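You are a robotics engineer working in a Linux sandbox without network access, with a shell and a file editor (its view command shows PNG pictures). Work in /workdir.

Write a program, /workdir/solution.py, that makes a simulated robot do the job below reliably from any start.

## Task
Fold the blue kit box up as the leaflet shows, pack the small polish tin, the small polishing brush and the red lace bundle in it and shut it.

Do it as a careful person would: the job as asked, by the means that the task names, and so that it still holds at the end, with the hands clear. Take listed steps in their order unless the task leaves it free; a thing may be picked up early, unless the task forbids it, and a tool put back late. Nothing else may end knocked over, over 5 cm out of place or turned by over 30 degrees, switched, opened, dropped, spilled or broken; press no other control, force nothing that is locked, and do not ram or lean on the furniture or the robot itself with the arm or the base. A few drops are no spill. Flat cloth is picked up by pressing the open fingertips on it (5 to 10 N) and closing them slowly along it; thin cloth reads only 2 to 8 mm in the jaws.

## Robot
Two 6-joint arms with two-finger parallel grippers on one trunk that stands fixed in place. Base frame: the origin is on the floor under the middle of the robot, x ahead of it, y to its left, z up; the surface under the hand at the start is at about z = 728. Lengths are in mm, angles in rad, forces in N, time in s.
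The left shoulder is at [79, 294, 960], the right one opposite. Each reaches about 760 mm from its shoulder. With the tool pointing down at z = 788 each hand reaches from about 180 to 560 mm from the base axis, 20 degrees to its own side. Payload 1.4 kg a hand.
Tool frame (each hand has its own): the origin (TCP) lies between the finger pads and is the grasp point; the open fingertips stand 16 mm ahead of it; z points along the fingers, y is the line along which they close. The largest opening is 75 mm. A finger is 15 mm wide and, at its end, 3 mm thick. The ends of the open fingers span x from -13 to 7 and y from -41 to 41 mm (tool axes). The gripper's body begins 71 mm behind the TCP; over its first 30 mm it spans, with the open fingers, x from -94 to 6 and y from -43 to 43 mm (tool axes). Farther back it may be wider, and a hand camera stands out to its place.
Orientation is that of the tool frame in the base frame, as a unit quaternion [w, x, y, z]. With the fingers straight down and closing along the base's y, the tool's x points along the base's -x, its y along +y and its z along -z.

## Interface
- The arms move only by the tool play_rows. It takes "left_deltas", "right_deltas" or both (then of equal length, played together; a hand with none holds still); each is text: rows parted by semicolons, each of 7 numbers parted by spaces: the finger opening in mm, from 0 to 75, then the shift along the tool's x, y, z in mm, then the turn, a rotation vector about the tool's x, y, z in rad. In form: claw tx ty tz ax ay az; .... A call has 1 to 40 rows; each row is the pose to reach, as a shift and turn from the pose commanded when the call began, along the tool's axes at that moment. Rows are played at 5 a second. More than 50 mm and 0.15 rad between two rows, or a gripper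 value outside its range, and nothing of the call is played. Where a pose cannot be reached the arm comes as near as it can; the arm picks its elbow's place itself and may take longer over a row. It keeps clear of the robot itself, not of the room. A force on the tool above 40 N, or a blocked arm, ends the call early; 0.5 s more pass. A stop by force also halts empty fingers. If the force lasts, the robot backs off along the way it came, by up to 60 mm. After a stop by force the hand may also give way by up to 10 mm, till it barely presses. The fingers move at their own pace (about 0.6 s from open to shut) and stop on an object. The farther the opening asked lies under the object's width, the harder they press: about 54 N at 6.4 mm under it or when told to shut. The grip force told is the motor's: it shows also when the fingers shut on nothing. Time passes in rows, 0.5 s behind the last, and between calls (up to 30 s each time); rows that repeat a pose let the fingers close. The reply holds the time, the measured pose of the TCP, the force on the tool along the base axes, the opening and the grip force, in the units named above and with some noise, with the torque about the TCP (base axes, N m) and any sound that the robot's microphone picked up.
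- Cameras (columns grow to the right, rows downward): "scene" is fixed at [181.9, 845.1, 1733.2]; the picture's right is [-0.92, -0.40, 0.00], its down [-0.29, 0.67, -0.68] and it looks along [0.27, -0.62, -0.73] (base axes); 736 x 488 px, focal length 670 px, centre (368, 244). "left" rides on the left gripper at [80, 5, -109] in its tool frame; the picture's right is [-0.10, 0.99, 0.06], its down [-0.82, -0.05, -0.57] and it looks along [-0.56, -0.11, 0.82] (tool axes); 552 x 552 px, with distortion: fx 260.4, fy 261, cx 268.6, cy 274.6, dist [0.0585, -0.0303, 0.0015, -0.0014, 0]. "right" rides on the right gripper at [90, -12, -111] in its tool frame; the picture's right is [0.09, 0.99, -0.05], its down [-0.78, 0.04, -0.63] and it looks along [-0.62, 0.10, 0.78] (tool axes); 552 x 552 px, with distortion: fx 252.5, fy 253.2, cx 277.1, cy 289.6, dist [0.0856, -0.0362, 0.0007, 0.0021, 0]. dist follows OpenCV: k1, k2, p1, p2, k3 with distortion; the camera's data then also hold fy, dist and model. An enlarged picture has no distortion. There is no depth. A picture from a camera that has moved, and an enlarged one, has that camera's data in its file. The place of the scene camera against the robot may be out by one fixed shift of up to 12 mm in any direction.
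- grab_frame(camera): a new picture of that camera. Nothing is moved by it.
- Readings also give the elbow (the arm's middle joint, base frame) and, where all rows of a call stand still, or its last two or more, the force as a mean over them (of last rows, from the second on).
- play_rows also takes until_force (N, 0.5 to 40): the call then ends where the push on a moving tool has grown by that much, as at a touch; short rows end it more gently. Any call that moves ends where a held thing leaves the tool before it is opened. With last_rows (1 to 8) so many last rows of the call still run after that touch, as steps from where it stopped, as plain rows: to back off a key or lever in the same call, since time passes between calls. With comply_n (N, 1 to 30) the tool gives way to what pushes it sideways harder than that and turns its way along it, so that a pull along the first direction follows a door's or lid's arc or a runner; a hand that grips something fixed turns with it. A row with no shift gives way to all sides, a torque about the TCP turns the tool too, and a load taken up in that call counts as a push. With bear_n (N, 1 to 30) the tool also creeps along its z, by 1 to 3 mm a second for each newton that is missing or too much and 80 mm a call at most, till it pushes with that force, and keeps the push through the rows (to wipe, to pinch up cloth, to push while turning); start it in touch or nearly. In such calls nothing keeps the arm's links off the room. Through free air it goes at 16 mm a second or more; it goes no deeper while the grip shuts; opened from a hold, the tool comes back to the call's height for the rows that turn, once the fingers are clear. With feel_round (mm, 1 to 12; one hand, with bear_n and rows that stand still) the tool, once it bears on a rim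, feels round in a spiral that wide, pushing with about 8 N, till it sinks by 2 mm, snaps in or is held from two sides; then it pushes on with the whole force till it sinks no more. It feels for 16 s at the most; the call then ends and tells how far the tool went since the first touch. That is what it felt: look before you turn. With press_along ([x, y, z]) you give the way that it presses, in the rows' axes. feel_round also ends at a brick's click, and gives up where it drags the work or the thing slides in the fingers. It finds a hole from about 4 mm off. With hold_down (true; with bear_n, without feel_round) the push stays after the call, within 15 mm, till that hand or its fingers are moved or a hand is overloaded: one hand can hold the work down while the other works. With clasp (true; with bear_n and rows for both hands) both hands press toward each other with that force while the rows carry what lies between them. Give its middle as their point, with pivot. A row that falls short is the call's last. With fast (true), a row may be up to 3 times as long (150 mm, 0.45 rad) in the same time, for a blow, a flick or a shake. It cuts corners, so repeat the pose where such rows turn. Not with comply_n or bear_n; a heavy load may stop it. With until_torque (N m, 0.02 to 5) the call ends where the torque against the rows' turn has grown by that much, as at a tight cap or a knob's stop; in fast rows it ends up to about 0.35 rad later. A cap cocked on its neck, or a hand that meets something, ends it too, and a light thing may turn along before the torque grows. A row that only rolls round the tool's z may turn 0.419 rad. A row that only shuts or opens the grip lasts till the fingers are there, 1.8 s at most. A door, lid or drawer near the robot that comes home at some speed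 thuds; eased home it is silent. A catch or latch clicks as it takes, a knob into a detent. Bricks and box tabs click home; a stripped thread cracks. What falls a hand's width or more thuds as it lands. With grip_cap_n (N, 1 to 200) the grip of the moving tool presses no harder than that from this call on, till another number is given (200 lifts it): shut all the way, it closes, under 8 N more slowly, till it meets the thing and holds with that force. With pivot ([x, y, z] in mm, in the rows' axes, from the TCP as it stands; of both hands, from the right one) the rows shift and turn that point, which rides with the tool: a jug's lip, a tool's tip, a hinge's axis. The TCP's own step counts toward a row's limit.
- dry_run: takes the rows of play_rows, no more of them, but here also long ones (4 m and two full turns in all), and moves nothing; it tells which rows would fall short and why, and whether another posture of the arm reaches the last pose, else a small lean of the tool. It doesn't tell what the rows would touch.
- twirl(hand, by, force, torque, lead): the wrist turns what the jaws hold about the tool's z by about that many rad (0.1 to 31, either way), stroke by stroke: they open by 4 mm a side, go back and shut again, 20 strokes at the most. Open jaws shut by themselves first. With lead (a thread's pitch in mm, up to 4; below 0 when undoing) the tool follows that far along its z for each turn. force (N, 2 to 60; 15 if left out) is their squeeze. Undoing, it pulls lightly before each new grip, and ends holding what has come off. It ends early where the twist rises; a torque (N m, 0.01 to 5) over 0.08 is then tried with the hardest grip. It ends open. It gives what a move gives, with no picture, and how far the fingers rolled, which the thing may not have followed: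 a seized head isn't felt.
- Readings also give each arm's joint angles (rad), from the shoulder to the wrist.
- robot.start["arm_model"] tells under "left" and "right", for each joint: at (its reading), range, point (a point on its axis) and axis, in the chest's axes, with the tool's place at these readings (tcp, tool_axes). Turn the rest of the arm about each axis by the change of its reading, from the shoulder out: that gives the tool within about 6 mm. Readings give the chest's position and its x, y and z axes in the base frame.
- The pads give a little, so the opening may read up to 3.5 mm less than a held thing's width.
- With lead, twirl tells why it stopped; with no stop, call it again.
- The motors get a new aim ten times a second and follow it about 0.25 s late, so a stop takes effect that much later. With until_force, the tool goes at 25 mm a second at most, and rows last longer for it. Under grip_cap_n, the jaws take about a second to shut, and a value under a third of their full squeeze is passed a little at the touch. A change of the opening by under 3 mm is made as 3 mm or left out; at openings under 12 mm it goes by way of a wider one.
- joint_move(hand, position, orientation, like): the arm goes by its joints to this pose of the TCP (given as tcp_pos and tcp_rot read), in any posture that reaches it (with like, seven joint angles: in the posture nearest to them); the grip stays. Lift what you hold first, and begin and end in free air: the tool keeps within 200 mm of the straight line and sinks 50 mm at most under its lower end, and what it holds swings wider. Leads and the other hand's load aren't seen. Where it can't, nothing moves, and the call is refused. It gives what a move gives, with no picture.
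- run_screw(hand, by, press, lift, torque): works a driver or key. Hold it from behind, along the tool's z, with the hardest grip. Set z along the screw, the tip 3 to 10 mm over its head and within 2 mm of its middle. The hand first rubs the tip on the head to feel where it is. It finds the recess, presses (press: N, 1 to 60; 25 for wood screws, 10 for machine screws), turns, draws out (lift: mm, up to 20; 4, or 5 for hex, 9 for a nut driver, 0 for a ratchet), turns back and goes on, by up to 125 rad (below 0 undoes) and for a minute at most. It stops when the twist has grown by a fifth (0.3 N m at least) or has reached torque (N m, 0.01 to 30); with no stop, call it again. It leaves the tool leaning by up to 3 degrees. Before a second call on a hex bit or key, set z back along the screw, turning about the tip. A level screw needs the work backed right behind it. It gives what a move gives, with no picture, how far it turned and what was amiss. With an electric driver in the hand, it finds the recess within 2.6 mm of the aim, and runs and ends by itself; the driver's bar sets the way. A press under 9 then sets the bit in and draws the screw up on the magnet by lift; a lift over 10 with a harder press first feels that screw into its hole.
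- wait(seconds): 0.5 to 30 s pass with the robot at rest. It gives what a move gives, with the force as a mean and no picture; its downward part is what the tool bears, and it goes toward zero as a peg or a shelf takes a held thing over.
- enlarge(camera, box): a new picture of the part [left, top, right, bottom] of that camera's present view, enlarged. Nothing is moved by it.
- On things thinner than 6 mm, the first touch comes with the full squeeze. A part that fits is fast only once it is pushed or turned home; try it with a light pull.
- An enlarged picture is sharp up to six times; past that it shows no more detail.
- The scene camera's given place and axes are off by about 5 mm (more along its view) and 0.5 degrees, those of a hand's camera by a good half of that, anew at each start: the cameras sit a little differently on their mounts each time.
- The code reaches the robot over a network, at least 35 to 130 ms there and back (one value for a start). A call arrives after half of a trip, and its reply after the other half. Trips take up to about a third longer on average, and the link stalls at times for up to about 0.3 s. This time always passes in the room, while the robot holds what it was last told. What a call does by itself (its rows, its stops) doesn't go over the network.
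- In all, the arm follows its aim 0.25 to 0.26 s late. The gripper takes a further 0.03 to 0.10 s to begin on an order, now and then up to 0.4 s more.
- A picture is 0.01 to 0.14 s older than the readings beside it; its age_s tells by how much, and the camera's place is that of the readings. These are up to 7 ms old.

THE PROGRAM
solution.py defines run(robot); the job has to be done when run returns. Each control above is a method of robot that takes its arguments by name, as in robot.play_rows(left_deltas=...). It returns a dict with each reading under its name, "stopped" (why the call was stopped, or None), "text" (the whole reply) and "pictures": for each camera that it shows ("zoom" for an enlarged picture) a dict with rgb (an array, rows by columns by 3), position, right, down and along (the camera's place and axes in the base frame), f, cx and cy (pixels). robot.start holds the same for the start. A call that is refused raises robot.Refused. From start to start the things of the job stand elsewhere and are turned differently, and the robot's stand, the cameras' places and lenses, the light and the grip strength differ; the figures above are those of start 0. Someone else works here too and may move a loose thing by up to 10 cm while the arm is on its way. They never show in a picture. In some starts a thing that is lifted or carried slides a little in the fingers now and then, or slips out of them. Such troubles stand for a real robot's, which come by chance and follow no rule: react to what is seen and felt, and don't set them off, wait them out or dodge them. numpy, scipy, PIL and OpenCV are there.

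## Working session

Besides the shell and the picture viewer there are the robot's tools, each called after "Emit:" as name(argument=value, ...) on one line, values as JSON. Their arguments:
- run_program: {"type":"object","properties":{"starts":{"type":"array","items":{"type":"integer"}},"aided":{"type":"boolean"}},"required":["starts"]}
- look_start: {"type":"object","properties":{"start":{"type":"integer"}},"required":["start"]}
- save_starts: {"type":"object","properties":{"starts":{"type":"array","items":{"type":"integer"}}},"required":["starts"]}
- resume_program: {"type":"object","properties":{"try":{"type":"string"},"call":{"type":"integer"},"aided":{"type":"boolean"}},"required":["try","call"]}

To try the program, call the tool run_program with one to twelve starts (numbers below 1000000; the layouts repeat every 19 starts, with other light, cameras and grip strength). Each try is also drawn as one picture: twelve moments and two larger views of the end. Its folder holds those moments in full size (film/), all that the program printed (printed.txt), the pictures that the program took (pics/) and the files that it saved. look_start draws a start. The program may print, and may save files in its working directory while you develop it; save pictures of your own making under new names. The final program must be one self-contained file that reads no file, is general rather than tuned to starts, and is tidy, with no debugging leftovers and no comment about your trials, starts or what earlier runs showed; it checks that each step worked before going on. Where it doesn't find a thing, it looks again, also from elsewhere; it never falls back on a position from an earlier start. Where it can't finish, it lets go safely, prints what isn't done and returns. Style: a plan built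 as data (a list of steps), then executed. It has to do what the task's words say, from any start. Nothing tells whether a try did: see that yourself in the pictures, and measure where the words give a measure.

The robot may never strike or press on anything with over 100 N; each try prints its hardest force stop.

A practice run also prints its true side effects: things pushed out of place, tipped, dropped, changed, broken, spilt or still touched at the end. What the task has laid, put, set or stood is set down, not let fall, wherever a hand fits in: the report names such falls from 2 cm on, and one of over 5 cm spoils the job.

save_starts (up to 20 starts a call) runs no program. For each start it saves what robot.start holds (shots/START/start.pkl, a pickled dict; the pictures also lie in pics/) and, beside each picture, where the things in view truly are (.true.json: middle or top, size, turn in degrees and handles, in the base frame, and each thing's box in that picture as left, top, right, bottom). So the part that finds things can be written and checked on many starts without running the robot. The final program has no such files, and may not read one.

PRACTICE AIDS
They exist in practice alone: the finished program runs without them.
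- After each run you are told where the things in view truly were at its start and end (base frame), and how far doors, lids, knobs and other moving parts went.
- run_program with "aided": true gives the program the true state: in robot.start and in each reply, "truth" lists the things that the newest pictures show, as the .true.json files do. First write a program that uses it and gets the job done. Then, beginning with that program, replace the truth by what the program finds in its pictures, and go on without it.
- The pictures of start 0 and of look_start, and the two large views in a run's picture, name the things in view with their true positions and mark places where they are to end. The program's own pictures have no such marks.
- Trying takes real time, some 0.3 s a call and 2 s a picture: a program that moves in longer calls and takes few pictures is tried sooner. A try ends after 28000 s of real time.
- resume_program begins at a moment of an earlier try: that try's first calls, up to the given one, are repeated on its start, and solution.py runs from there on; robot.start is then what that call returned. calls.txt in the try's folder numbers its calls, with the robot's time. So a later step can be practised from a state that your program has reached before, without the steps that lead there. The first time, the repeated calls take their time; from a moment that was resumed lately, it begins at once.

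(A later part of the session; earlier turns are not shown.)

```bash
cd /workdir; cat src/d_things.py src/e_job.py
```

```text
# ------------------------------------------------- finding the things to pack

def ring(size, off, count):
    """Points round an upright capsule of this length and width, by so much outside its outline."""
    radius, half = size[1] / 2, (size[0] - size[1]) / 2
    along = np.arange(count // 2) / (count // 2) * (np.pi * radius + 2 * half)
    angle = np.minimum(along / radius, np.pi)
    x = half - np.maximum(along - np.pi * radius, 0) + (radius + off) * np.sin(angle)
    return np.r_[(side := np.c_[x, -(radius + off) * np.cos(angle)]), -side]


def weakest(values, share):
    """The mean of the smallest values along the first axis."""
    return np.sort(values, axis=0)[:int(share * len(values))].mean(0)


def tin_likeness(probe, size):
    """A disc full of lettering, with a pale ring and a dark rim, on plain wood; or any disc on the blue card."""
    busy = weakest(probe('busy', np.r_[ring(size, -5, 12), ring(size, -17, 6)]), .5)
    rim, pale = (probe('light', ring(size, off, 16)) for off in (-.5, -4.3))
    on_wood = (4 * (busy - weakest(probe('busy', ring(size, 19, 16)), .85)) + weakest(pale - rim, .8) / 2
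               + np.minimum(weakest(probe('light', ring(size, 13, 16)) - rim, .6), .15))
    on_card = weakest(probe('bare', ring(size, -5, 20)), .8) - weakest(probe('bare', ring(size, 5, 20)), .8)
    return np.maximum(on_wood, on_card - .42)


def brush_likeness(probe, size):
    """Plain, yellowish wood that is lighter than its bristles and the shade round it."""
    inner, outer = ring(size, -5, 20), ring(size, 2, 20)
    shade = np.minimum(probe('light', outer), probe('low', ring(size, -2, 20)))
    yellower = np.minimum(probe('yellow', inner) - probe('yellow', ring(size, 5, 20)), .25)
    return (weakest(np.minimum(probe('light', inner) - shade, .4) + yellower, .7)
            - 3 * probe('busy', ring(size, -13, 10)).mean(0) - probe('yellow', inner).std(0))


def laces_likeness(probe, size):
    """Two red ends with a white band between them."""
    ends = probe('red', [(x, y) for x in (-27, -20, 20, 27) for y in (-8, 8)] + [(-35, 0), (35, 0)])
    band = probe('red', [(x, y) for x in (-8, 8) for y in (-8, 8)])
    return weakest(ends, .7) - np.maximum(probe('red', ring(size, 6, 16)).mean(0), band.mean(0) + .2)


@dataclass(frozen=True)
class Thing:
    name: str
    size: tuple
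    likeness: callable
    least: float            # the likeness under which it counts as not seen
    column: float           # where along the box it is packed

    @property
    def round(self):
        return self.size[0] == self.size[1]


TIN = Thing('polish tin', (51, 51, 19), tin_likeness, .12, 0)
BRUSH = Thing('polishing brush', (86, 30, 22), brush_likeness, .08, 55)
LACES = Thing('lace bundle', (80, 27, 18), laces_likeness, .3, 55)
THINGS = LACES, BRUSH, TIN


def likeness_maps(thing, views, grid, z, headings):
    """How much each cell looks like the thing at each heading, over the views that see it from above."""
    margin = int(60 / grid.cell) + 1
    rows, columns = grid.shape
    reach = (vec(columns, rows) / 2 + margin) * grid.cell
    wide = Grid(grid.corner - margin * grid.cell + reach, reach, grid.cell)
    total, weights = np.zeros((len(headings), rows, columns)), np.full(grid.shape, .1)
    for view in views:
        points, eye = wide.at(z + thing.size[2] - 3), view.camera()[0]
        pixels = view.project(points)
        seen = cv2.distanceTransform(np.uint8(sample(view.free, pixels) > .5), cv2.DIST_L2, 3) * grid.cell
        steep = (eye[2] - z) / np.linalg.norm(eye - grid.at(z), axis=-1)
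        weight = (seen[margin:-margin, margin:-margin] > thing.size[0] / 2) * np.clip(steep - .55, 0, 1) ** 2 * 5
        if not weight.any():
            continue
        red, green, blue = np.moveaxis(np.log(blur(sample(view.rgb, pixels), 1.3 / grid.cell) + 6), -1, 0)
        maps = {'light': green, 'yellow': (red + green) / 2 - blue, 'red': red - green,
                'bare': blur(sample(view.tint, pixels) < .6, 2 / grid.cell),
                'low': np.log(sample(view.rgb, view.project(wide.at(z + 4)))[..., 1] + 6),
                'busy': blur(np.minimum(np.hypot(*np.gradient(green)) / grid.cell, .06), 3 / grid.cell)}
        for k, heading in enumerate(headings):
            def probe(kind, spots):
                spots = np.asarray(spots) @ rot(Z, heading)[:2, :2].T / grid.cell + margin + vec(columns - 1, rows - 1) / 2
                return np.array([cv2.getRectSubPix(maps[kind], (columns, rows), tuple(spot)) for spot in spots])
            total[k] += weight * thing.likeness(probe, thing.size)
        weights += weight
    return total / weights


@dataclass
class Place:
    """The middle of a thing's underside, and the heading of its long side."""
    at: np.ndarray
    heading: float
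    boxed: bool = False

    def outline(self, thing, margin=0):
        return ring(thing.size, margin, 20) @ rot(Z, self.heading)[:2, :2].T + self.at[:2]


def find_thing(thing, views, grid, z, allowed=True):
    """Where on the grid the views show the thing, or None."""
    headings = np.arange(0, 180, 180 if thing.round else 10)
    for _ in range(2):
        maps = likeness_maps(thing, views, grid, z, headings) * allowed
        k, *cell = np.unravel_index(maps.argmax(), maps.shape)
        place = Place(vec(*grid.xy[tuple(cell)], z), headings[k])
        grid, headings, allowed = Grid(place.at, 6, 1), place.heading + np.arange(-8, 9, 2), True
    return place if maps.max() > thing.least else None


def find_things(views, box, known):
    """The known places, and those of the other things that the views show outside the box."""
    grid, places = Grid((490, 20), vec(310, 570), 3), dict(known)
    tray = [box.solids()[0]] if box.angles['front wall'] > 45 else []
    for thing in [thing for thing in THINGS if thing not in known]:
        taken = tray + [place.outline(other) for other, place in places.items()]
        place = find_thing(thing, views, grid, box.origin[2], distance_to(grid.paint(taken), grid) > 10)
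        if place:
            places[thing] = place
    return places


def find_in_box(thing, views, box, others):
    """Where the views show the thing on the box's floor, beside the others' outlines, or None."""
    grid = Grid(box.origin, 90, 3)
    allowed = grid.paint([box.spread(symmetric([(80, -45), (80, 50)]))]) * (distance_to(grid.paint(others), grid) > 9)
    place = find_thing(replace(thing, least=max(thing.least, .15)), views, grid, box.origin[2] + CARD, allowed)
    return place and replace(place, boxed=True)


def distance_to(mask, grid):
    """How far each cell lies outside the mask; below 0 inside it."""
    return grid.cell * sum(sign * np.minimum(cv2.distanceTransform(np.uint8(part), cv2.DIST_L2, 5), 200)
                           for sign, part in ((1, mask == 0), (-1, mask != 0)))


class TableMap:
    """How far each spot lies inside the table's edge, from what has to stay put, and from what may be tall."""
    grid = Grid((540, 0), vec(370, 620), 2.5)

    def __init__(self, views, box, places):
        grid = self.grid
        points, weights, lines, woods = grid.at(box.origin[2] + 4), [], [], []
        for view in views:
            pixels, eye = view.project(points), view.camera()[0]
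            seen = cv2.erode(sample(view.free, pixels), np.ones((9, 9))) > .99
            weights.append(seen * np.clip((eye[2] - points[..., 2]) / np.linalg.norm(eye - points, axis=-1) - .4, 0, .25))
            light = np.log(blur(sample(view.rgb, pixels)[..., 0], .6) + 8)
            line = np.maximum(cv2.morphologyEx(light, cv2.MORPH_BLACKHAT, np.ones((7, 7))), 1.3 * np.hypot(*np.gradient(light)))
            lines.append(np.minimum(cv2.dilate(line, np.ones((3, 3))), .4))
            woods.append(sample(view.tint, pixels) < .2)
        line, wood = ((np.array(weights) * values).sum(0) / (sum(weights) + .01) for values in (lines, woods))
        loose = self.away_from(box.solids() + [place.outline(thing, 10) for thing, place in places.items()]) < 12
        _, marks, sizes, _ = cv2.connectedComponentsWithStats(np.uint8((line > .13) & ~loose))
        lengths = sizes[:, 2:4].max(1) * grid.cell
        outlined = (marks > 0) & (lengths > 32)[marks]
        outlined |= grid.paint([grid.xy[marks == k] for k in np.flatnonzero((lengths > 32) & (lengths < 230))]) > 0
        bare = cv2.morphologyEx(np.uint8((wood > .6) & ~outlined | loose), cv2.MORPH_OPEN, np.ones((5, 5)))
        regions = cv2.connectedComponents(bare, connectivity=4)[1]
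        bare = regions == regions[tuple(np.rint(grid.cells(box.middle)[::-1]).astype(int))]
        self.inland = -distance_to(grid.paint([grid.xy[bare & (wood > .6)]]), grid)
        self.room = distance_to((self.inland > 15) & (grid.xy[..., 0] > 215) & ~bare, grid)
        self.headroom = distance_to(cv2.morphologyEx(np.uint8((wood < .6) & ~loose), cv2.MORPH_OPEN, np.ones((11, 11))), grid)

    def away_from(self, outlines):
        return distance_to(self.grid.paint(outlines), self.grid)

    def short(self, distances, points, least):
        """By how much the worst point of each set falls short of the least distance."""
        cells = np.clip(np.rint(self.grid.cells(points)).astype(int), 0, np.subtract(self.grid.shape[::-1], 1))
        return np.maximum(least - distances[cells[..., 1], cells[..., 0]], 0).max(-1)


# ------------------------------------------------------- the hands at the box
#
# Poses are told in the box frame as for the right hand; for the left hand they are mirrored.

UPRIGHT = vec([0, -1, 0], [-1, 0, 0], [0, 0, -1])


def aim(lean=0, toward=0, spin=0):
    """Tool axes: the wrist leans toward one heading, and the jaws close along another."""
    return rot(Z, toward) @ rot(Y, lean) @ rot(Z, spin - toward) @ UPRIGHT


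def pose(point, axes, gap=0, force=(0, 0, 0), at=(0, 0, 0)):
    """The goal that brings a spot of the hand (from between its fingertips, in tool axes) to the point."""
    return Goal(point - axes @ at, axes, gap, vec(*force))


def placed(frame, hand, goal):
    """The goal in the base frame."""
    mirror = frame.axes * (-SIDE[hand], 1, 1)
    return Goal(frame.origin + mirror @ goal.tip, mirror @ goal.axes * (1, -SIDE[hand], 1), goal.gap, mirror @ goal.force)


def both(value):
    return dict.fromkeys(HANDS, value)


TABLE_FRAME = Box((0, 0, 730), -90)
ASIDE = pose((330, 300, 200), aim())
SURVEY = [pose((130, 380, 190), aim(0, 0, -20)), ASIDE, pose((400, 420, 225), aim(0, 0, 90)),
          pose((400, 550, 230), aim(15, -90, 90)), pose((180, 550, 220), aim(15, -90, 90)), pose((180, 440, 200), aim(0, 0, 90))]
SEARCH = [pose((130, 320, 190), aim(0, 0, 60)), pose((260, 400, 190), aim()), pose((480, 330, 200), aim()),
          pose((500, 500, 225), aim(0, 0, 30)), pose((290, 580, 215), aim(15, -90, 20)), pose((130, 520, 200), aim(10, -90, 20))]
LOOKOUTS = [pose((140, 100, 150), aim(20, 0, 100)), pose((135, -15, 115), aim(0, 0, 10))]


class Job:
    """The robot and what it knows about the table."""

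    def __init__(self, robot):
        self.rig = Rig(robot)
        self.arms = self.rig.arms
        self.doubts = {arm: np.diag(ERROR_SPREAD ** 2) for arm in self.arms.values()}
        self.box = self.table = self.turning_point = self.station = None
        self.places, self.stations = {}, {}

    def move(self, paths, **pace):
        self.rig.move({hand: [placed(self.box, hand, goal) for goal in path] for hand, path in paths.items()}, **pace)

    def travel(self, goals, level=90, hold=2):
        self.rig.travel({hand: placed(self.box, hand, goal) for hand, goal in goals.items()},
                        self.box.origin[2] + level, hold)

    def local(self, hand, vector):
        return vector @ self.box.axes * (-SIDE[hand], 1, 1)

    def where(self, hand, at=(0, 0, 0)):
        """Where a spot of the hand has got to."""
        tip, axes = self.arms[hand].pose()
        return self.local(hand, tip + axes * (1, -SIDE[hand], 1) @ at - self.box.origin)

    def follow(self, hand, grip):
        """Takes the box to have moved with the hand that holds it by this grip."""
        goal, (tip, axes) = placed(self.box, hand, grip), self.arms[hand].pose()
        turn = np.degrees(log(axes @ goal.axes.T)[2])
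        origin = tip + rot(Z, turn) @ (self.box.origin - goal.tip)
        self.box = Box((*origin[:2], self.box.origin[2]), self.box.yaw + turn, self.box.angles)

    def hold_down(self, hand, force):
        """Sets the hand down on the card under it and presses."""
        goal = self.arms[hand].goal
        goal = goal.shifted(Z * (self.box.origin[2] + CARD - goal.tip[2]))
        self.rig.move({hand: [goal, replace(goal, force=-force * Z)]}, step=6)

    def feel_table(self, hand):
        """Lowers the hand till it touches; tells how far over its former goal that is."""
        arm = self.arms[hand]
        goal = arm.goal
        self.rig.move({hand: [replace(goal.shifted(-10 * Z), force=-1.5 * Z)]}, step=6, hold=3)
        return arm.pose()[0][2] - goal.tip[2]

    def ease_off(self, hand):
        goal = self.arms[hand].goal
        self.rig.move({hand: [goal.shifted(), goal.shifted(15 * Z)]}, step=6)

    def snap(self, hands=HANDS):
        """Pictures from hands that have come to rest in free air."""
        views = []
        for hand in hands:
            self.arms[hand].learn_friction()
            picture = self.rig.robot.grab_frame(camera=hand)['pictures'][hand]
            views.append(View(picture, self.arms[hand], self.arms[OTHER[hand]]))
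        return views

    def look_from(self, poses, frame, level=90):
        views = []
        for goal in poses:
            self.rig.travel({hand: arm.eased(placed(frame, hand, goal)) for hand, arm in self.arms.items()},
                            frame.origin[2] + level, hold=4)
            views += self.snap()
        return views

    def look(self, expected):
        """Measures the box anew, beginning with the expected angles of the creases that were worked on."""
        for _ in range(3):
            last = self.box
            views = self.look_from(LOOKOUTS, Box(last.origin, np.clip(last.yaw, -110, -70)))
            box = measure_box(last, views, expected)
            self.box = box or match_silhouette(last, self.look_from(SURVEY[:2], TABLE_FRAME, 190), 220, range(0, 360, 6))[0]
            if box and box.is_near(last, 25, 10):
                return views
        raise Failed('the box is not seen clearly')

    def outlines(self, but=None):
        return [place.outline(thing) for thing, place in self.places.items() if thing is not but]

    def expect_card(self, hands, thickness=CARD):
        for hand in hands:
            if not thickness - 2.2 < self.arms[hand].gap < thickness + 4:
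                raise Failed(f'the {hand} jaws read {self.arms[hand].gap:.1f} mm where they should hold {thickness:.0f} mm of card')

    def let_go(self):
        """Stops pressing, opens the jaws and draws the hands back, up and out to their sides."""
        paths, middle = {}, (self.box or TABLE_FRAME).origin
        for hand, arm in self.arms.items():
            rest = Goal(*arm.pose(), arm.goal.gap)
            loose = replace(rest, gap=min(arm.gap + 14 * (arm.gap > 1), 75))
            clear = arm.eased(loose.drawn_back(35).raised_to(middle[2] + 90))
            paths[hand] = rest, loose, clear, clear.shifted(arm.side * Y * max(170 - arm.side * (clear.tip - middle)[1], 0))
        for k in range(4):
            with suppress(Failed, self.rig.robot.Refused):
                self.rig.move({hand: [path[k]] for hand, path in paths.items()}, step=10, hold=3)
        for hand in HANDS:
            with suppress(self.rig.robot.Refused):
                self.rig.realign(hand)


class Push:
    """Moves a hand against a resistance, adding the force that its lag asks for."""

    def __init__(self, job, hand, gain=.6):
        self.job, self.hand, self.gain, self.extra = job, hand, gain, np.zeros(3)

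    def to(self, goal, low, high, axes=np.eye(3), hold=1):
        """The force is kept between low and high along the axes."""
        force = np.clip(goal.force @ axes + self.extra, low, high)
        self.go(replace(goal, force=axes @ force), hold)
        arm, ways = self.job.arms[self.hand], self.job.local(self.hand, np.eye(3)) @ axes
        give = ways.T @ arm.compliance() @ ways
        wanted = give @ force + self.gain * arm.lag() @ ways
        for k in [0, 1, 2] * 30:
            force[k] = np.clip(force[k] + (wanted[k] - give[k] @ force) / give[k, k], low[k], high[k])
        self.extra = force - goal.force @ axes

    def go(self, goal, hold):
        self.job.move({self.hand: [goal]}, step=6, hold=hold)


class BracedPush(Push):
    """A push that the other hand takes up; the goals move along with that hand."""

    def __init__(self, job, hand):
        super().__init__(job, hand, .5)
        self.brace = job.arms[OTHER[hand]]
        self.start = self.brace.pose()

    def go(self, goal, hold=1):
        goal, (tip, axes) = placed(self.job.box, self.hand, goal), self.brace.pose()
        turn = exp(Z * log(axes @ self.start[1].T))
        goal.tip[:2] = (tip + turn @ (goal.tip - self.start[0]))[:2]
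        self.job.rig.move({self.hand: [goal], self.brace.name: [replace(self.brace.goal, force=vec(*-goal.force[:2], -8))]},
                          step=6, hold=hold + 1)


class Hinge:
    """A crease as the hands meet it."""

    def __init__(self, point, axis, flat):
        self.point, self.axis, self.flat = vec(*point), axis, flat

    def axes(self, angle):
        """Outward along the panel, the way that it folds, and along the crease."""
        out = rot(self.axis, angle) @ self.flat
        return np.c_[out, np.cross(self.axis, out), self.axis]

    def at(self, angle, out, ahead=0, along=0):
        return self.point + self.axes(angle) @ (out, ahead, along)

    def swing(self, goal, angle):
        turn = rot(self.axis, angle)
        return Goal(self.point + turn @ (goal.tip - self.point), turn @ goal.axes, goal.gap, turn @ goal.force)


SIDE_HINGE = Hinge((96.5, 0, 1.5), -Y, X)
FRONT_HINGE = Hinge((0, -66.5, 1.5), -X, -Y)
BACK_HINGE = Hinge((0, 66.5, 1.5), X, Y)
WING_HINGE = Hinge((92.3, 180, 1.5), -Y, X)
FINGER_BACK = (0, 1.5, 0)
```

```bash
cd /workdir; cat src/f_carry.py src/g_prepare.py src/z_plan.py
```

```text
# ---------------------------------------------------------- carrying things

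LOW, HIGH = 32.0, 66.0                      # things are carried this high over the table, and over the box's wall


@dataclass
class Grip:
    """A way to hold a thing: the hand, its heading against the thing's, and its lean along and across the thing."""
    hand: str
    turn: float
    pitch: float
    roll: float
    rise: float                             # of the fingertips over the thing's underside

    def goal(self, place, gap=0, height=0):
        axes = rot(Z, place.heading + self.turn) @ rot(X, self.roll) @ rot(Y, self.pitch) @ DOWN
        return pose(place.at + (6 + self.rise + height) * Z, axes, gap, at=(-2, 0, -6))


def choose_grip(job, thing, targets):
    """The easiest grip that takes the thing from where it lies to one of the targets: its cost, it and that target."""
    place, options = job.places[thing], []
    rolls = range(-10, 11, 10) if thing.round else range(-20, 21, 10)
    leans = sorted(product(range(-40, 31, 10), rolls), key=lambda lean: abs(lean[0]) + 3 * abs(lean[1]))
    for hand, turn in product(HANDS, range(0, 360, 30 if thing.round else 180)):
        arm = job.arms[hand]
        for pitch, roll in leans:
            grip = Grip(hand, turn, pitch, roll, 2 + abs(roll) / 4)
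            goal = grip.goal(place, 75)
            cost = 20 * arm.strain(goal) + abs(pitch) + 3 * abs(roll) + 3 * abs(arm.solve(goal)[5])
            cost += .1 * abs(place.at[1] - arm.foot[1])
            if not options or cost < min(option[0] for option in options):
                for rank, target in enumerate(targets(hand)):
                    options.append((cost + 20 * arm.strain(replace(grip, roll=0).goal(target, 60)) + .1 * rank, grip, target))
    return min(options, key=lambda option: option[0])


def seek(job, rounds=(SURVEY, SEARCH)):
    """Looks over the table, and from other places in each round, as long as a thing's place is not known."""
    for poses in rounds:
        if len(job.places) < len(THINGS):
            job.places = find_things(job.look_from(poses, TABLE_FRAME), job.box, job.places)
    missing = [thing.name for thing in THINGS if thing not in job.places]
    if missing:
        raise Failed('not seen: ' + ', '.join(missing))


def lies_as_seen(job, thing, grip):
    """Brings the hand over the thing and finds it anew."""
    arm, last = job.arms[grip.hand], job.places[thing]
    job.rig.travel({grip.hand: arm.eased(grip.goal(last, 75, 65)), OTHER[grip.hand]: placed(TABLE_FRAME, OTHER[grip.hand], ASIDE)},
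                   last.at[2] + 100, hold=4)
    views, grid = job.snap([grip.hand]), Grid(last.at, 120, 3)
    del job.places[thing]
    if last.boxed:
        place = find_in_box(thing, views, job.box, job.outlines())
    else:
        place = find_thing(thing, views, grid, job.box.origin[2], distance_to(grid.paint(job.outlines()), grid) > 5)
    if not place:
        raise Failed(f'the {thing.name} is no longer where it was seen')
    place.heading = last.heading + (0 if thing.round else wrap(2 * (place.heading - last.heading)) / 2)
    job.places[thing] = place
    return np.linalg.norm(place.at - last.at) < 25 and abs(place.heading - last.heading) < 12


def set_down(job, thing, grip, place, height, spare):
    """Takes the held thing to the place at this height, lowers it with care and opens the jaws by the spare."""
    arm, above = job.arms[grip.hand], grip.goal(place, 0, height)
    job.rig.travel({grip.hand: arm.eased(above)}, above.tip[2], hold=1)
    for lower in np.linspace(height, 0, int(height / 16) + 1)[1:]:
        job.rig.move({grip.hand: [grip.goal(place, 0, lower)]}, step=8, hold=1 + (lower == 0))
        if arm.lag()[2] < -12:
            raise Failed(f'something is in the way of the {thing.name}')
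    if arm.gap > 10:
        job.places[thing] = place
    opening = min(arm.gap + spare, 75)
    job.rig.move({grip.hand: [grip.goal(place, opening)]}, hold=3)
    job.rig.move({grip.hand: [arm.eased(grip.goal(place, opening, 60))]}, step=12)


def take_hold(job, thing, grip):
    """Sets the open fingers down on both sides of the thing and shuts them."""
    hand, place = grip.hand, job.places[thing]
    arm, wide = job.arms[hand], min(thing.size[1] + (14 if place.boxed else 28), 75)
    job.rig.move({hand: [arm.eased(grip.goal(place, wide, 50)), grip.goal(place, wide)]}, step=10)
    off = job.feel_table(hand) + 1
    if off > 11:
        raise Failed(f'the fingers do not get down beside the {thing.name}')
    job.rig.move({hand: [grip.goal(place, wide, off), grip.goal(place, 0, off - abs(grip.roll) / 4)]}, hold=5)
    if not 10 < arm.gap < thing.size[1] + 8:
        raise Failed(f'the {thing.name} is not between the fingers')


def move_thing(job, thing, targets, height, spare, gate=None):
    """Carries the thing to the easiest of the targets; it is kept low as far as the gate."""
    for _ in range(4):
        _, grip, target = choose_grip(job, thing, targets)
        if lies_as_seen(job, thing, grip):
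            break
    take_hold(job, thing, grip)
    arm, place, level = job.arms[grip.hand], job.places.pop(thing), replace(grip, roll=0)
    try:
        if gate:
            job.rig.travel({grip.hand: level.goal(Place(gate(place), target.heading), 0, LOW)}, grip.goal(place, 0, LOW).tip[2], hold=0)
        set_down(job, thing, level, target, height, spare)
    except Failed:
        job.rig.wait(1)
        if arm.gap > 10 and thing not in job.places:
            set_down(job, thing, grip, place, height, spare)
        raise
    if thing not in job.places:
        raise Failed(f'the {thing.name} slipped out')


def is_packed(job, thing):
    """Whether the thing lies on the box's floor, clear of where the wings and the flap go."""
    outline = (job.places[thing].outline(thing) - job.box.origin[:2]) @ job.box.axes[:2, :2]
    return job.places[thing].boxed and (np.abs(outline - (0, 5)) < (88, 59)).all()


def berths(job, thing, hand):
    """The best free spot for the thing in the box, at the headings that it may have there."""
    def cost(option):
        x, y, turn = option
        outline = Place(job.box.spread(vec(x, y)), job.box.yaw + turn).outline(thing)
        room = min([sample(others, grid.cells(outline)).min(), 14])
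        return min(abs(x + SIDE[hand] * thing.column), abs(abs(x) - thing.column) + 10) + abs(y - 4) + (90 - turn) - 15 * room

    grid = Grid(job.box.origin, 130, 2)
    others = distance_to(grid.paint(job.outlines(thing)), grid)
    x, y, turn = min([*product(range(-60, 61, 5), [4], [90]), *product(range(-35, 36, 5), range(-26, 35, 10), [0])], key=cost)
    turns = sorted(range(-150, 181, 30), key=abs) if thing.round else (0, 180)
    return [Place(job.box.origin + job.box.axes @ (x, y, CARD), job.box.yaw + turn + more, True) for more in turns]


def take_stock(job):
    """Looks what lies in the box, and seeks on the table what is missing."""
    views = job.look({})
    job.places = {thing: place for thing, place in job.places.items() if not place.boxed}
    for thing in [thing for thing in THINGS if thing not in job.places]:
        place = find_in_box(thing, views, job.box, job.outlines())
        if place:
            job.places[thing] = place
    seek(job)


def pack(job, *things):
    """Sees to it that these things lie in the box."""
    def gate(place):
        return job.box.origin + job.box.axes @ (175 * np.sign((place.at - job.box.origin) @ job.box.axes[:, 0]), -10, 0)

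    take_stock(job)
    for thing in things:
        if not is_packed(job, thing):
            far = np.linalg.norm(job.places[thing].at - job.box.origin) > 190
            move_thing(job, thing, {hand: berths(job, thing, hand) for hand in HANDS}.get, HIGH, 10, gate if far else None)
            take_stock(job)
    for thing in things:
        if not is_packed(job, thing):
            raise Failed(f'the {thing.name} is not seen lying well inside the box')


# ------------------------------------------------------------ getting ready

GAUGING = [pose((130, 0, 120), aim(0, 0, 20)), pose((130, -40, 60), aim(10, 0, 90)), pose((100, 0, 80), aim(45, 20, 20)),
           pose((130, 150, 70), aim(45, -30, 40)), pose((110, 40, 100), aim(35, -50, 40)), pose((110, 30, 50), aim(20, -40, -10))]


def around(half):
    """Points all along a symmetric outline."""
    corners = np.array(symmetric(half), float)
    return np.concatenate([np.linspace(a, b, 1 + int(np.linalg.norm(b - a) / 20), endpoint=False)
                           for a, b in zip(corners, np.roll(corners, -1, 0))])


BLANK_ZONE = around([(92, -163), (141, -110), (141, 100), (129, 214), (77, 271)])
FINGER_ZONE = around([(92, -163), (165, -115), (165, 115), (129, 214), (77, 271)])
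HAND_ZONE = around([(100, -170), (190, -125), (222, -15), (222, 95), (195, 235), (100, 275)])
RIM_SPOTS = vec((132, 178), (-118, 119), (-144, -55), (-95, -134))      # a finger here turns the blank to the left


def survey(job):
    views = job.look_from(SURVEY, TABLE_FRAME)
    fit = find_blank(views, job.doubts, TABLE_FRAME.origin[2])
    job.box, job.doubts = fit.box, {arm: fit.doubt(arm) for arm in job.doubts}
    job.places = find_things(views, job.box, {})
    seek(job, [SEARCH])
    job.table = TableMap(views, job.box, job.places)
    choose_stations(job)
    choose_turning_point(job)


def choose_stations(job):
    """Where the box is to stand for the sides, for the front wall and for the lid."""
    def overhang(*corner):
        return table.short(table.inland, origins[:, None] + TABLE_FRAME.spread(symmetric([corner])), 0)

    table = job.table
    origins = Grid((382, 8), 46, 4).xy.reshape(-1, 2)
    crowding = 20 * table.short(table.room, origins[:, None] + TABLE_FRAME.spread(FINGER_ZONE), 10)
    stretch = np.maximum(origins[:, 0] + .35 * np.abs(origins[:, 1] - 10) - 388, 0)
    sides = origins[np.argmin(np.linalg.norm(origins - (406, 10), axis=1) + crowding + 4 * overhang(40, -105) + 10 * overhang(165, -15))]
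    lid = origins[np.argmin(np.linalg.norm(origins - sides, axis=1) + crowding + 10 * stretch + 15 * overhang(95, -62))]
    spots = {'sides': sides, 'front': (max(sides[0], 406), sides[1]), 'lid': lid}
    job.stations = {name: Box((*spot, job.box.origin[2]), -90) for name, spot in spots.items()}


def way_through(start, turning_point, end):
    """Poses of the blank as it slides to the turning point, turns there and slides on."""
    turn, via = wrap(end.yaw - start.yaw), vec(*turning_point, start.origin[2])
    return ([start.with_middle(middle, start.yaw) for middle in np.linspace(start.middle, via, 4)]
            + [start.with_middle(via, start.yaw + part) for part in np.linspace(0, turn, 2 + int(abs(turn) / 10))]
            + [start.with_middle(middle, end.yaw) for middle in np.linspace(via, end.middle, 4)])


def choose_turning_point(job):
    def cost(point):
        swept = np.concatenate([box.spread(BLANK_ZONE) for box in way_through(start, point, end)[1:]])
        return (30 * table.short(table.room, swept, 15) + 10 * table.short(table.inland, point[None], 90)
                + 5 * max(np.linalg.norm(point - (420, 0)) - 130, 0) + 20 * max(350 - point[0], 0) + table.short(things, swept, 10)
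                + np.hypot(np.linalg.norm(point - start.middle[:2]), np.linalg.norm(point - end.middle[:2])))

    table, start, end = job.table, job.box, job.stations['sides']
    things = table.away_from(job.outlines())
    job.turning_point = min(Grid((start.middle + end.middle) / 2, 120, 12).xy.reshape(-1, 2), key=cost)


def parking_places(job, thing, needed):
    """For each hand, the best free places near the thing."""
    table, place = job.table, job.places[thing]
    others = table.away_from(job.outlines(thing))
    spots, found = Grid((440, 0), vec(190, 560), 8).xy.reshape(-1, 2), {hand: [] for hand in HANDS}
    for heading in place.heading + np.arange(0, 180, 30):
        outlines = spots[:, None] + Place(np.zeros(3), heading).outline(thing)
        cost = (np.linalg.norm(spots - place.at[:2], axis=1) + .2 * abs(wrap(2 * (heading - place.heading)))
                + 30 * table.short(needed, outlines, 12) + 30 * table.short(table.inland, outlines, 30)
                + 30 * table.short(np.minimum(table.room, others), outlines, 22) + 5 * table.short(table.headroom, outlines, 60))
        for hand, arm in job.arms.items():
            total = cost + 10 * np.maximum(np.abs(np.linalg.norm(spots - arm.foot[:2], axis=1) - 370) - 130, 0)
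            found[hand].append((total.min(), spots[total.argmin()], heading))
    return {hand: [Place(vec(*spot, place.at[2]), heading + turn) for cost, spot, heading in sorted(options, key=lambda o: o[0])
                   for turn in (0, 180) if cost < min(o[0] for o in options) + 120] for hand, options in found.items()}


def make_room(job, thing):
    """Sets the thing aside if it lies where the blank or the hands will pass."""
    seek(job)
    way = way_through(job.box, job.turning_point, job.stations['sides'])
    needed = job.table.away_from([box.spread(BLANK_ZONE) for box in way] + [box.spread(HAND_ZONE) for box in job.stations.values()])
    if job.table.short(needed, job.places[thing].outline(thing), 3):
        move_thing(job, thing, parking_places(job, thing, needed).get, LOW, 16)


def touching(job, hand, point, axes):
    axes = placed(TABLE_FRAME, hand, pose(Z, axes)).axes
    return job.arms[hand].eased(Goal(vec(*point[:2], job.box.origin[2]), axes, 0))


def lean_of(goal):
    return np.degrees(np.arccos(min(-goal.axes[2, 2], 1)))


def stroke(job, hand, goals, press):
    """Draws the fingertips through the goals while they press down."""
    path = [goals[0], replace(goals[0], force=-press * Z)]
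    for last, goal in zip(goals, goals[1:]):
        force = press * (.5 * unit(goal.tip - last.tip) - Z)
        path += [replace(last.towards(goal, .3), force=force), replace(goal, force=force)]
    job.rig.move({hand: path}, step=12, hold=3)
    arm = job.arms[hand]
    for _ in range(3):
        lag = (goals[-1].tip - arm.pose()[0]) * (1, 1, 0)
        if np.linalg.norm(lag) > 4 and arm.strain(arm.goal.shifted(limit(lag, 15))) < 14:
            job.rig.move({hand: [replace(arm.goal, tip=arm.goal.tip + limit(lag, 15))]}, step=6, hold=2)
    job.rig.move({hand: [replace(goals[-1], force=-.6 * press * Z), goals[-1], goals[-1].shifted(20 * Z)]})


def drag_blank(job, shift):
    """One hand presses on the blank, near its middle, and draws it along."""
    middle = job.box.middle[:2] + 20 * unit(shift)
    hand = LEFT if middle[1] + shift[1] / 2 > 0 else RIGHT
    ways = [[touching(job, hand, middle + (ahead, 0) + share * shift, aim(10, 0, 30)) for share in (0, 1.08)]
            for ahead in (0, 25, -25, 50, -50, 75, -75)]
    goals = min(ways, key=lambda way: sum(job.arms[hand].strain(goal) + max(lean_of(goal) - 16, 0) for goal in way))
    job.rig.travel({hand: goals[0].shifted(15 * Z), OTHER[hand]: placed(TABLE_FRAME, OTHER[hand], ASIDE)}, job.box.origin[2] + 70)
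    stroke(job, hand, goals, 10)


def turn_blank(job, by):
    """One hand pins the blank's middle while the other pushes its rim round, as far as is easy."""
    box, options = job.box, []
    for hand, spot, share in product(HANDS, RIM_SPOTS, (1, .7, .4)):
        arm, pin = job.arms[hand], touching(job, OTHER[hand], box.middle, aim(35, 0, 30))
        points = np.array([box.with_middle(box.middle, box.yaw + turn).spread(spot * (np.sign(by), 1))
                           for turn in np.linspace(-4 * np.sign(by), share * by, 2 + int(abs(share * by) / 10))])
        goals = [touching(job, hand, point, aim(0, 0, 90)) for point in points]
        room = min(clearance(arm.balls(goal), job.arms[OTHER[hand]].balls(pin)) for goal in goals)
        aside = (SIDE[hand] * (points[:, 1] - box.middle[1])).min()
        options.append((job.table.short(job.table.inland, points, 20) + max(map(arm.strain, goals)) + max(18 - room, 0)
                        + max(map(lean_of, goals)) - 10 * share - .08 * aside, hand, goals, pin))
    _, hand, goals, pin = min(options, key=lambda option: option[0])
    job.rig.travel({hand: goals[0].shifted(15 * Z), OTHER[hand]: pin.shifted(15 * Z)}, box.origin[2] + 70)
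    job.hold_down(OTHER[hand], 8)
    job.rig.move({hand: goals[:1]}, step=6, hold=0)
    level = job.feel_table(hand)
    stroke(job, hand, [goal.shifted(level * Z) for goal in goals], 2.5)
    job.ease_off(OTHER[hand])


def find_blank_again(job):
    ahead = np.clip(job.box.middle[0] - 40, 330, 420)
    views = job.look_from([pose((140, ahead, 170), aim(0, 0, 15))], TABLE_FRAME)
    job.box = refit_box(match_silhouette(job.box, views, 170, range(-69, 70, 3))[0], views)


def bring_blank(job, name):
    """Draws the blank to where it has room to turn, turns it and draws it on to a station."""
    station = job.stations[name]
    for slack in np.linspace(1, 2.2, 16):
        find_blank_again(job)
        turn = wrap(station.yaw - job.box.yaw)
        shift = (station.middle[:2] if abs(turn) < 15 else job.turning_point) - job.box.middle[:2]
        if abs(turn) > 3 * slack and np.linalg.norm(shift) < 30:
            turn_blank(job, np.clip(turn, -62, 62))
        elif np.linalg.norm(shift) > 6 * slack:
            drag_blank(job, limit(shift, 140))
        else:
            job.station = name
            return
    raise Failed('the flat box does not follow the hands')


def gauge(job):
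    """Learns from pictures of the blank, and by touching it, where the fingertips truly are."""
    fit = fit_blank(job.box, job.look_from(GAUGING, job.box, 50), job.doubts, 3)
    job.travel(both(pose((120, 0, 15), aim())), 50)
    job.move(both([pose((120, 0, 0), aim()), pose((120, 0, 0), aim(), 0, -3 * Z)]), step=5, hold=3)
    for arm in job.arms.values():
        fit.touch(arm, CARD - .3)
    job.doubts = {arm: fit.doubt(arm) for arm in job.doubts}
    job.move(both([pose((120, 0, CARD), aim()), pose((120, 0, 25), aim())]))


# ----------------------------------------------------------------- the plan

@dataclass
class Step:
    name: str
    action: callable
    arguments: tuple = ()
    creases: dict = field(default_factory=dict)     # the least, the likely and the greatest angle after the step
    tries: int = 3
    by_sight: bool = True                           # whether the angles alone tell that it has worked


FOLDING_ORDER = RIGHT, LEFT
PACKING_ORDER = TIN, BRUSH, LACES
PLAN = [
    Step('look over the table', survey),
    *[Step(f'set the {thing.name} out of the way', make_room, (thing,), tries=5) for thing in THINGS],
    Step('bring the flat box in front of the robot', bring_blank, ('sides',)),
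    Step('gauge the hands against the box', gauge),
    *[Step(f'fold the {hand} side up', fold_side, (hand,),
           {hand + ' side': (70, 82, 105), hand + ' front ear': (-60, -13, 60), hand + ' back ear': (-60, -13, 60)}, tries=5)
      for hand in FOLDING_ORDER],
    *[Step(f'fold the {hand} back ear in', fold_ear, (hand, 'back'), {hand + ' back ear': (72, 87, 115)}) for hand in FOLDING_ORDER],
    Step('loosen the back wall', start_back_wall, (), {'back wall': (12, 18, 50)}),
    Step('move the tray to where the front wall can be worked', carry_tray, ('front',)),
    *[Step(f'fold the {hand} front ear in', fold_ear, (hand, 'front'), {hand + ' front ear': (72, 87, 115)}) for hand in FOLDING_ORDER],
    Step('loosen the front wall', start_front_wall, (), {'front wall': (13, 21, 60)}),
    Step('roll the front wall over and lock it', lock_front_wall, (RIGHT,),
         {'front wall': (82, 89.5, 98), 'wall top': (60, 84, 110), 'inner wall': (75, 95, 120)}, by_sight=False),
    Step('move the tray to where the lid can be worked', carry_tray, ('lid',)),
    Step('loosen the lid wings', start_wings, (), {hand + ' wing': (35, 54, 125) for hand in HANDS}),
    *[Step(f'fold the {hand} lid wing in', fold_wing, (hand,), {hand + ' wing': (87, 96, 135)}) for hand in FOLDING_ORDER],
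    Step('raise the back wall and fold the flap in', raise_back_and_fold_flap, (RIGHT,),
         {'back wall': (25, 41, 70), 'lid': (-15, 2, 30), 'flap': (48, 63, 100)}),
    *[Step(f'pack the {thing.name}', pack, PACKING_ORDER[:count], tries=6) for count, thing in enumerate(PACKING_ORDER, 1)],
    Step('shut the lid', shut_lid, (RIGHT,), {'back wall': (80, 88, 96), 'lid': (85, 92, 102), 'flap': (70, 88, 110)}),
]


def perform(job, step):
    """Does the step, after putting the box back on its station if it has strayed."""
    if job.station and step.action is not carry_tray and not job.box.is_near(job.stations[job.station], 25, 8):
        upright = all(job.box.angles[hand + ' side'] > 65 for hand in HANDS)
        (carry_tray if upright else bring_blank)(job, job.station)
    step.action(job, *step.arguments)


def measure(job, step):
    job.look({crease: likely for crease, (_, likely, _) in step.creases.items()})


def check_creases(job, step):
    for crease, (least, _, greatest) in step.creases.items():
        if not least <= job.box.angles[crease] <= greatest:
            raise Failed(f'the {crease} stands at {job.box.angles[crease]:.0f} degrees')


def succeeds(job, step, action):
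    try:
        action(job, step)
        return True
    except (Failed, job.rig.robot.Refused) as trouble:
        print(f'{step.name}: {trouble}')
        job.let_go()
        return False


def attempt(job, step):
    """Folding steps are judged by the angles that they leave; the other steps check themselves."""
    for _ in range(step.tries):
        done = succeeds(job, step, perform)
        if step.creases or job.station and not done:
            if not any(succeeds(job, step, measure) for _ in range(2)):
                return False
        if (done or step.creases and step.by_sight) and succeeds(job, step, check_creases):
            return True
    return False


def execute(job, steps):
    for index, step in enumerate(steps):
        if not attempt(job, step):
            print('Not done:', '; '.join(left.name for left in steps[index:]))
            return
    print('The box is folded, packed and shut.')


def run(robot):
    execute(Job(robot), PLAN)
```

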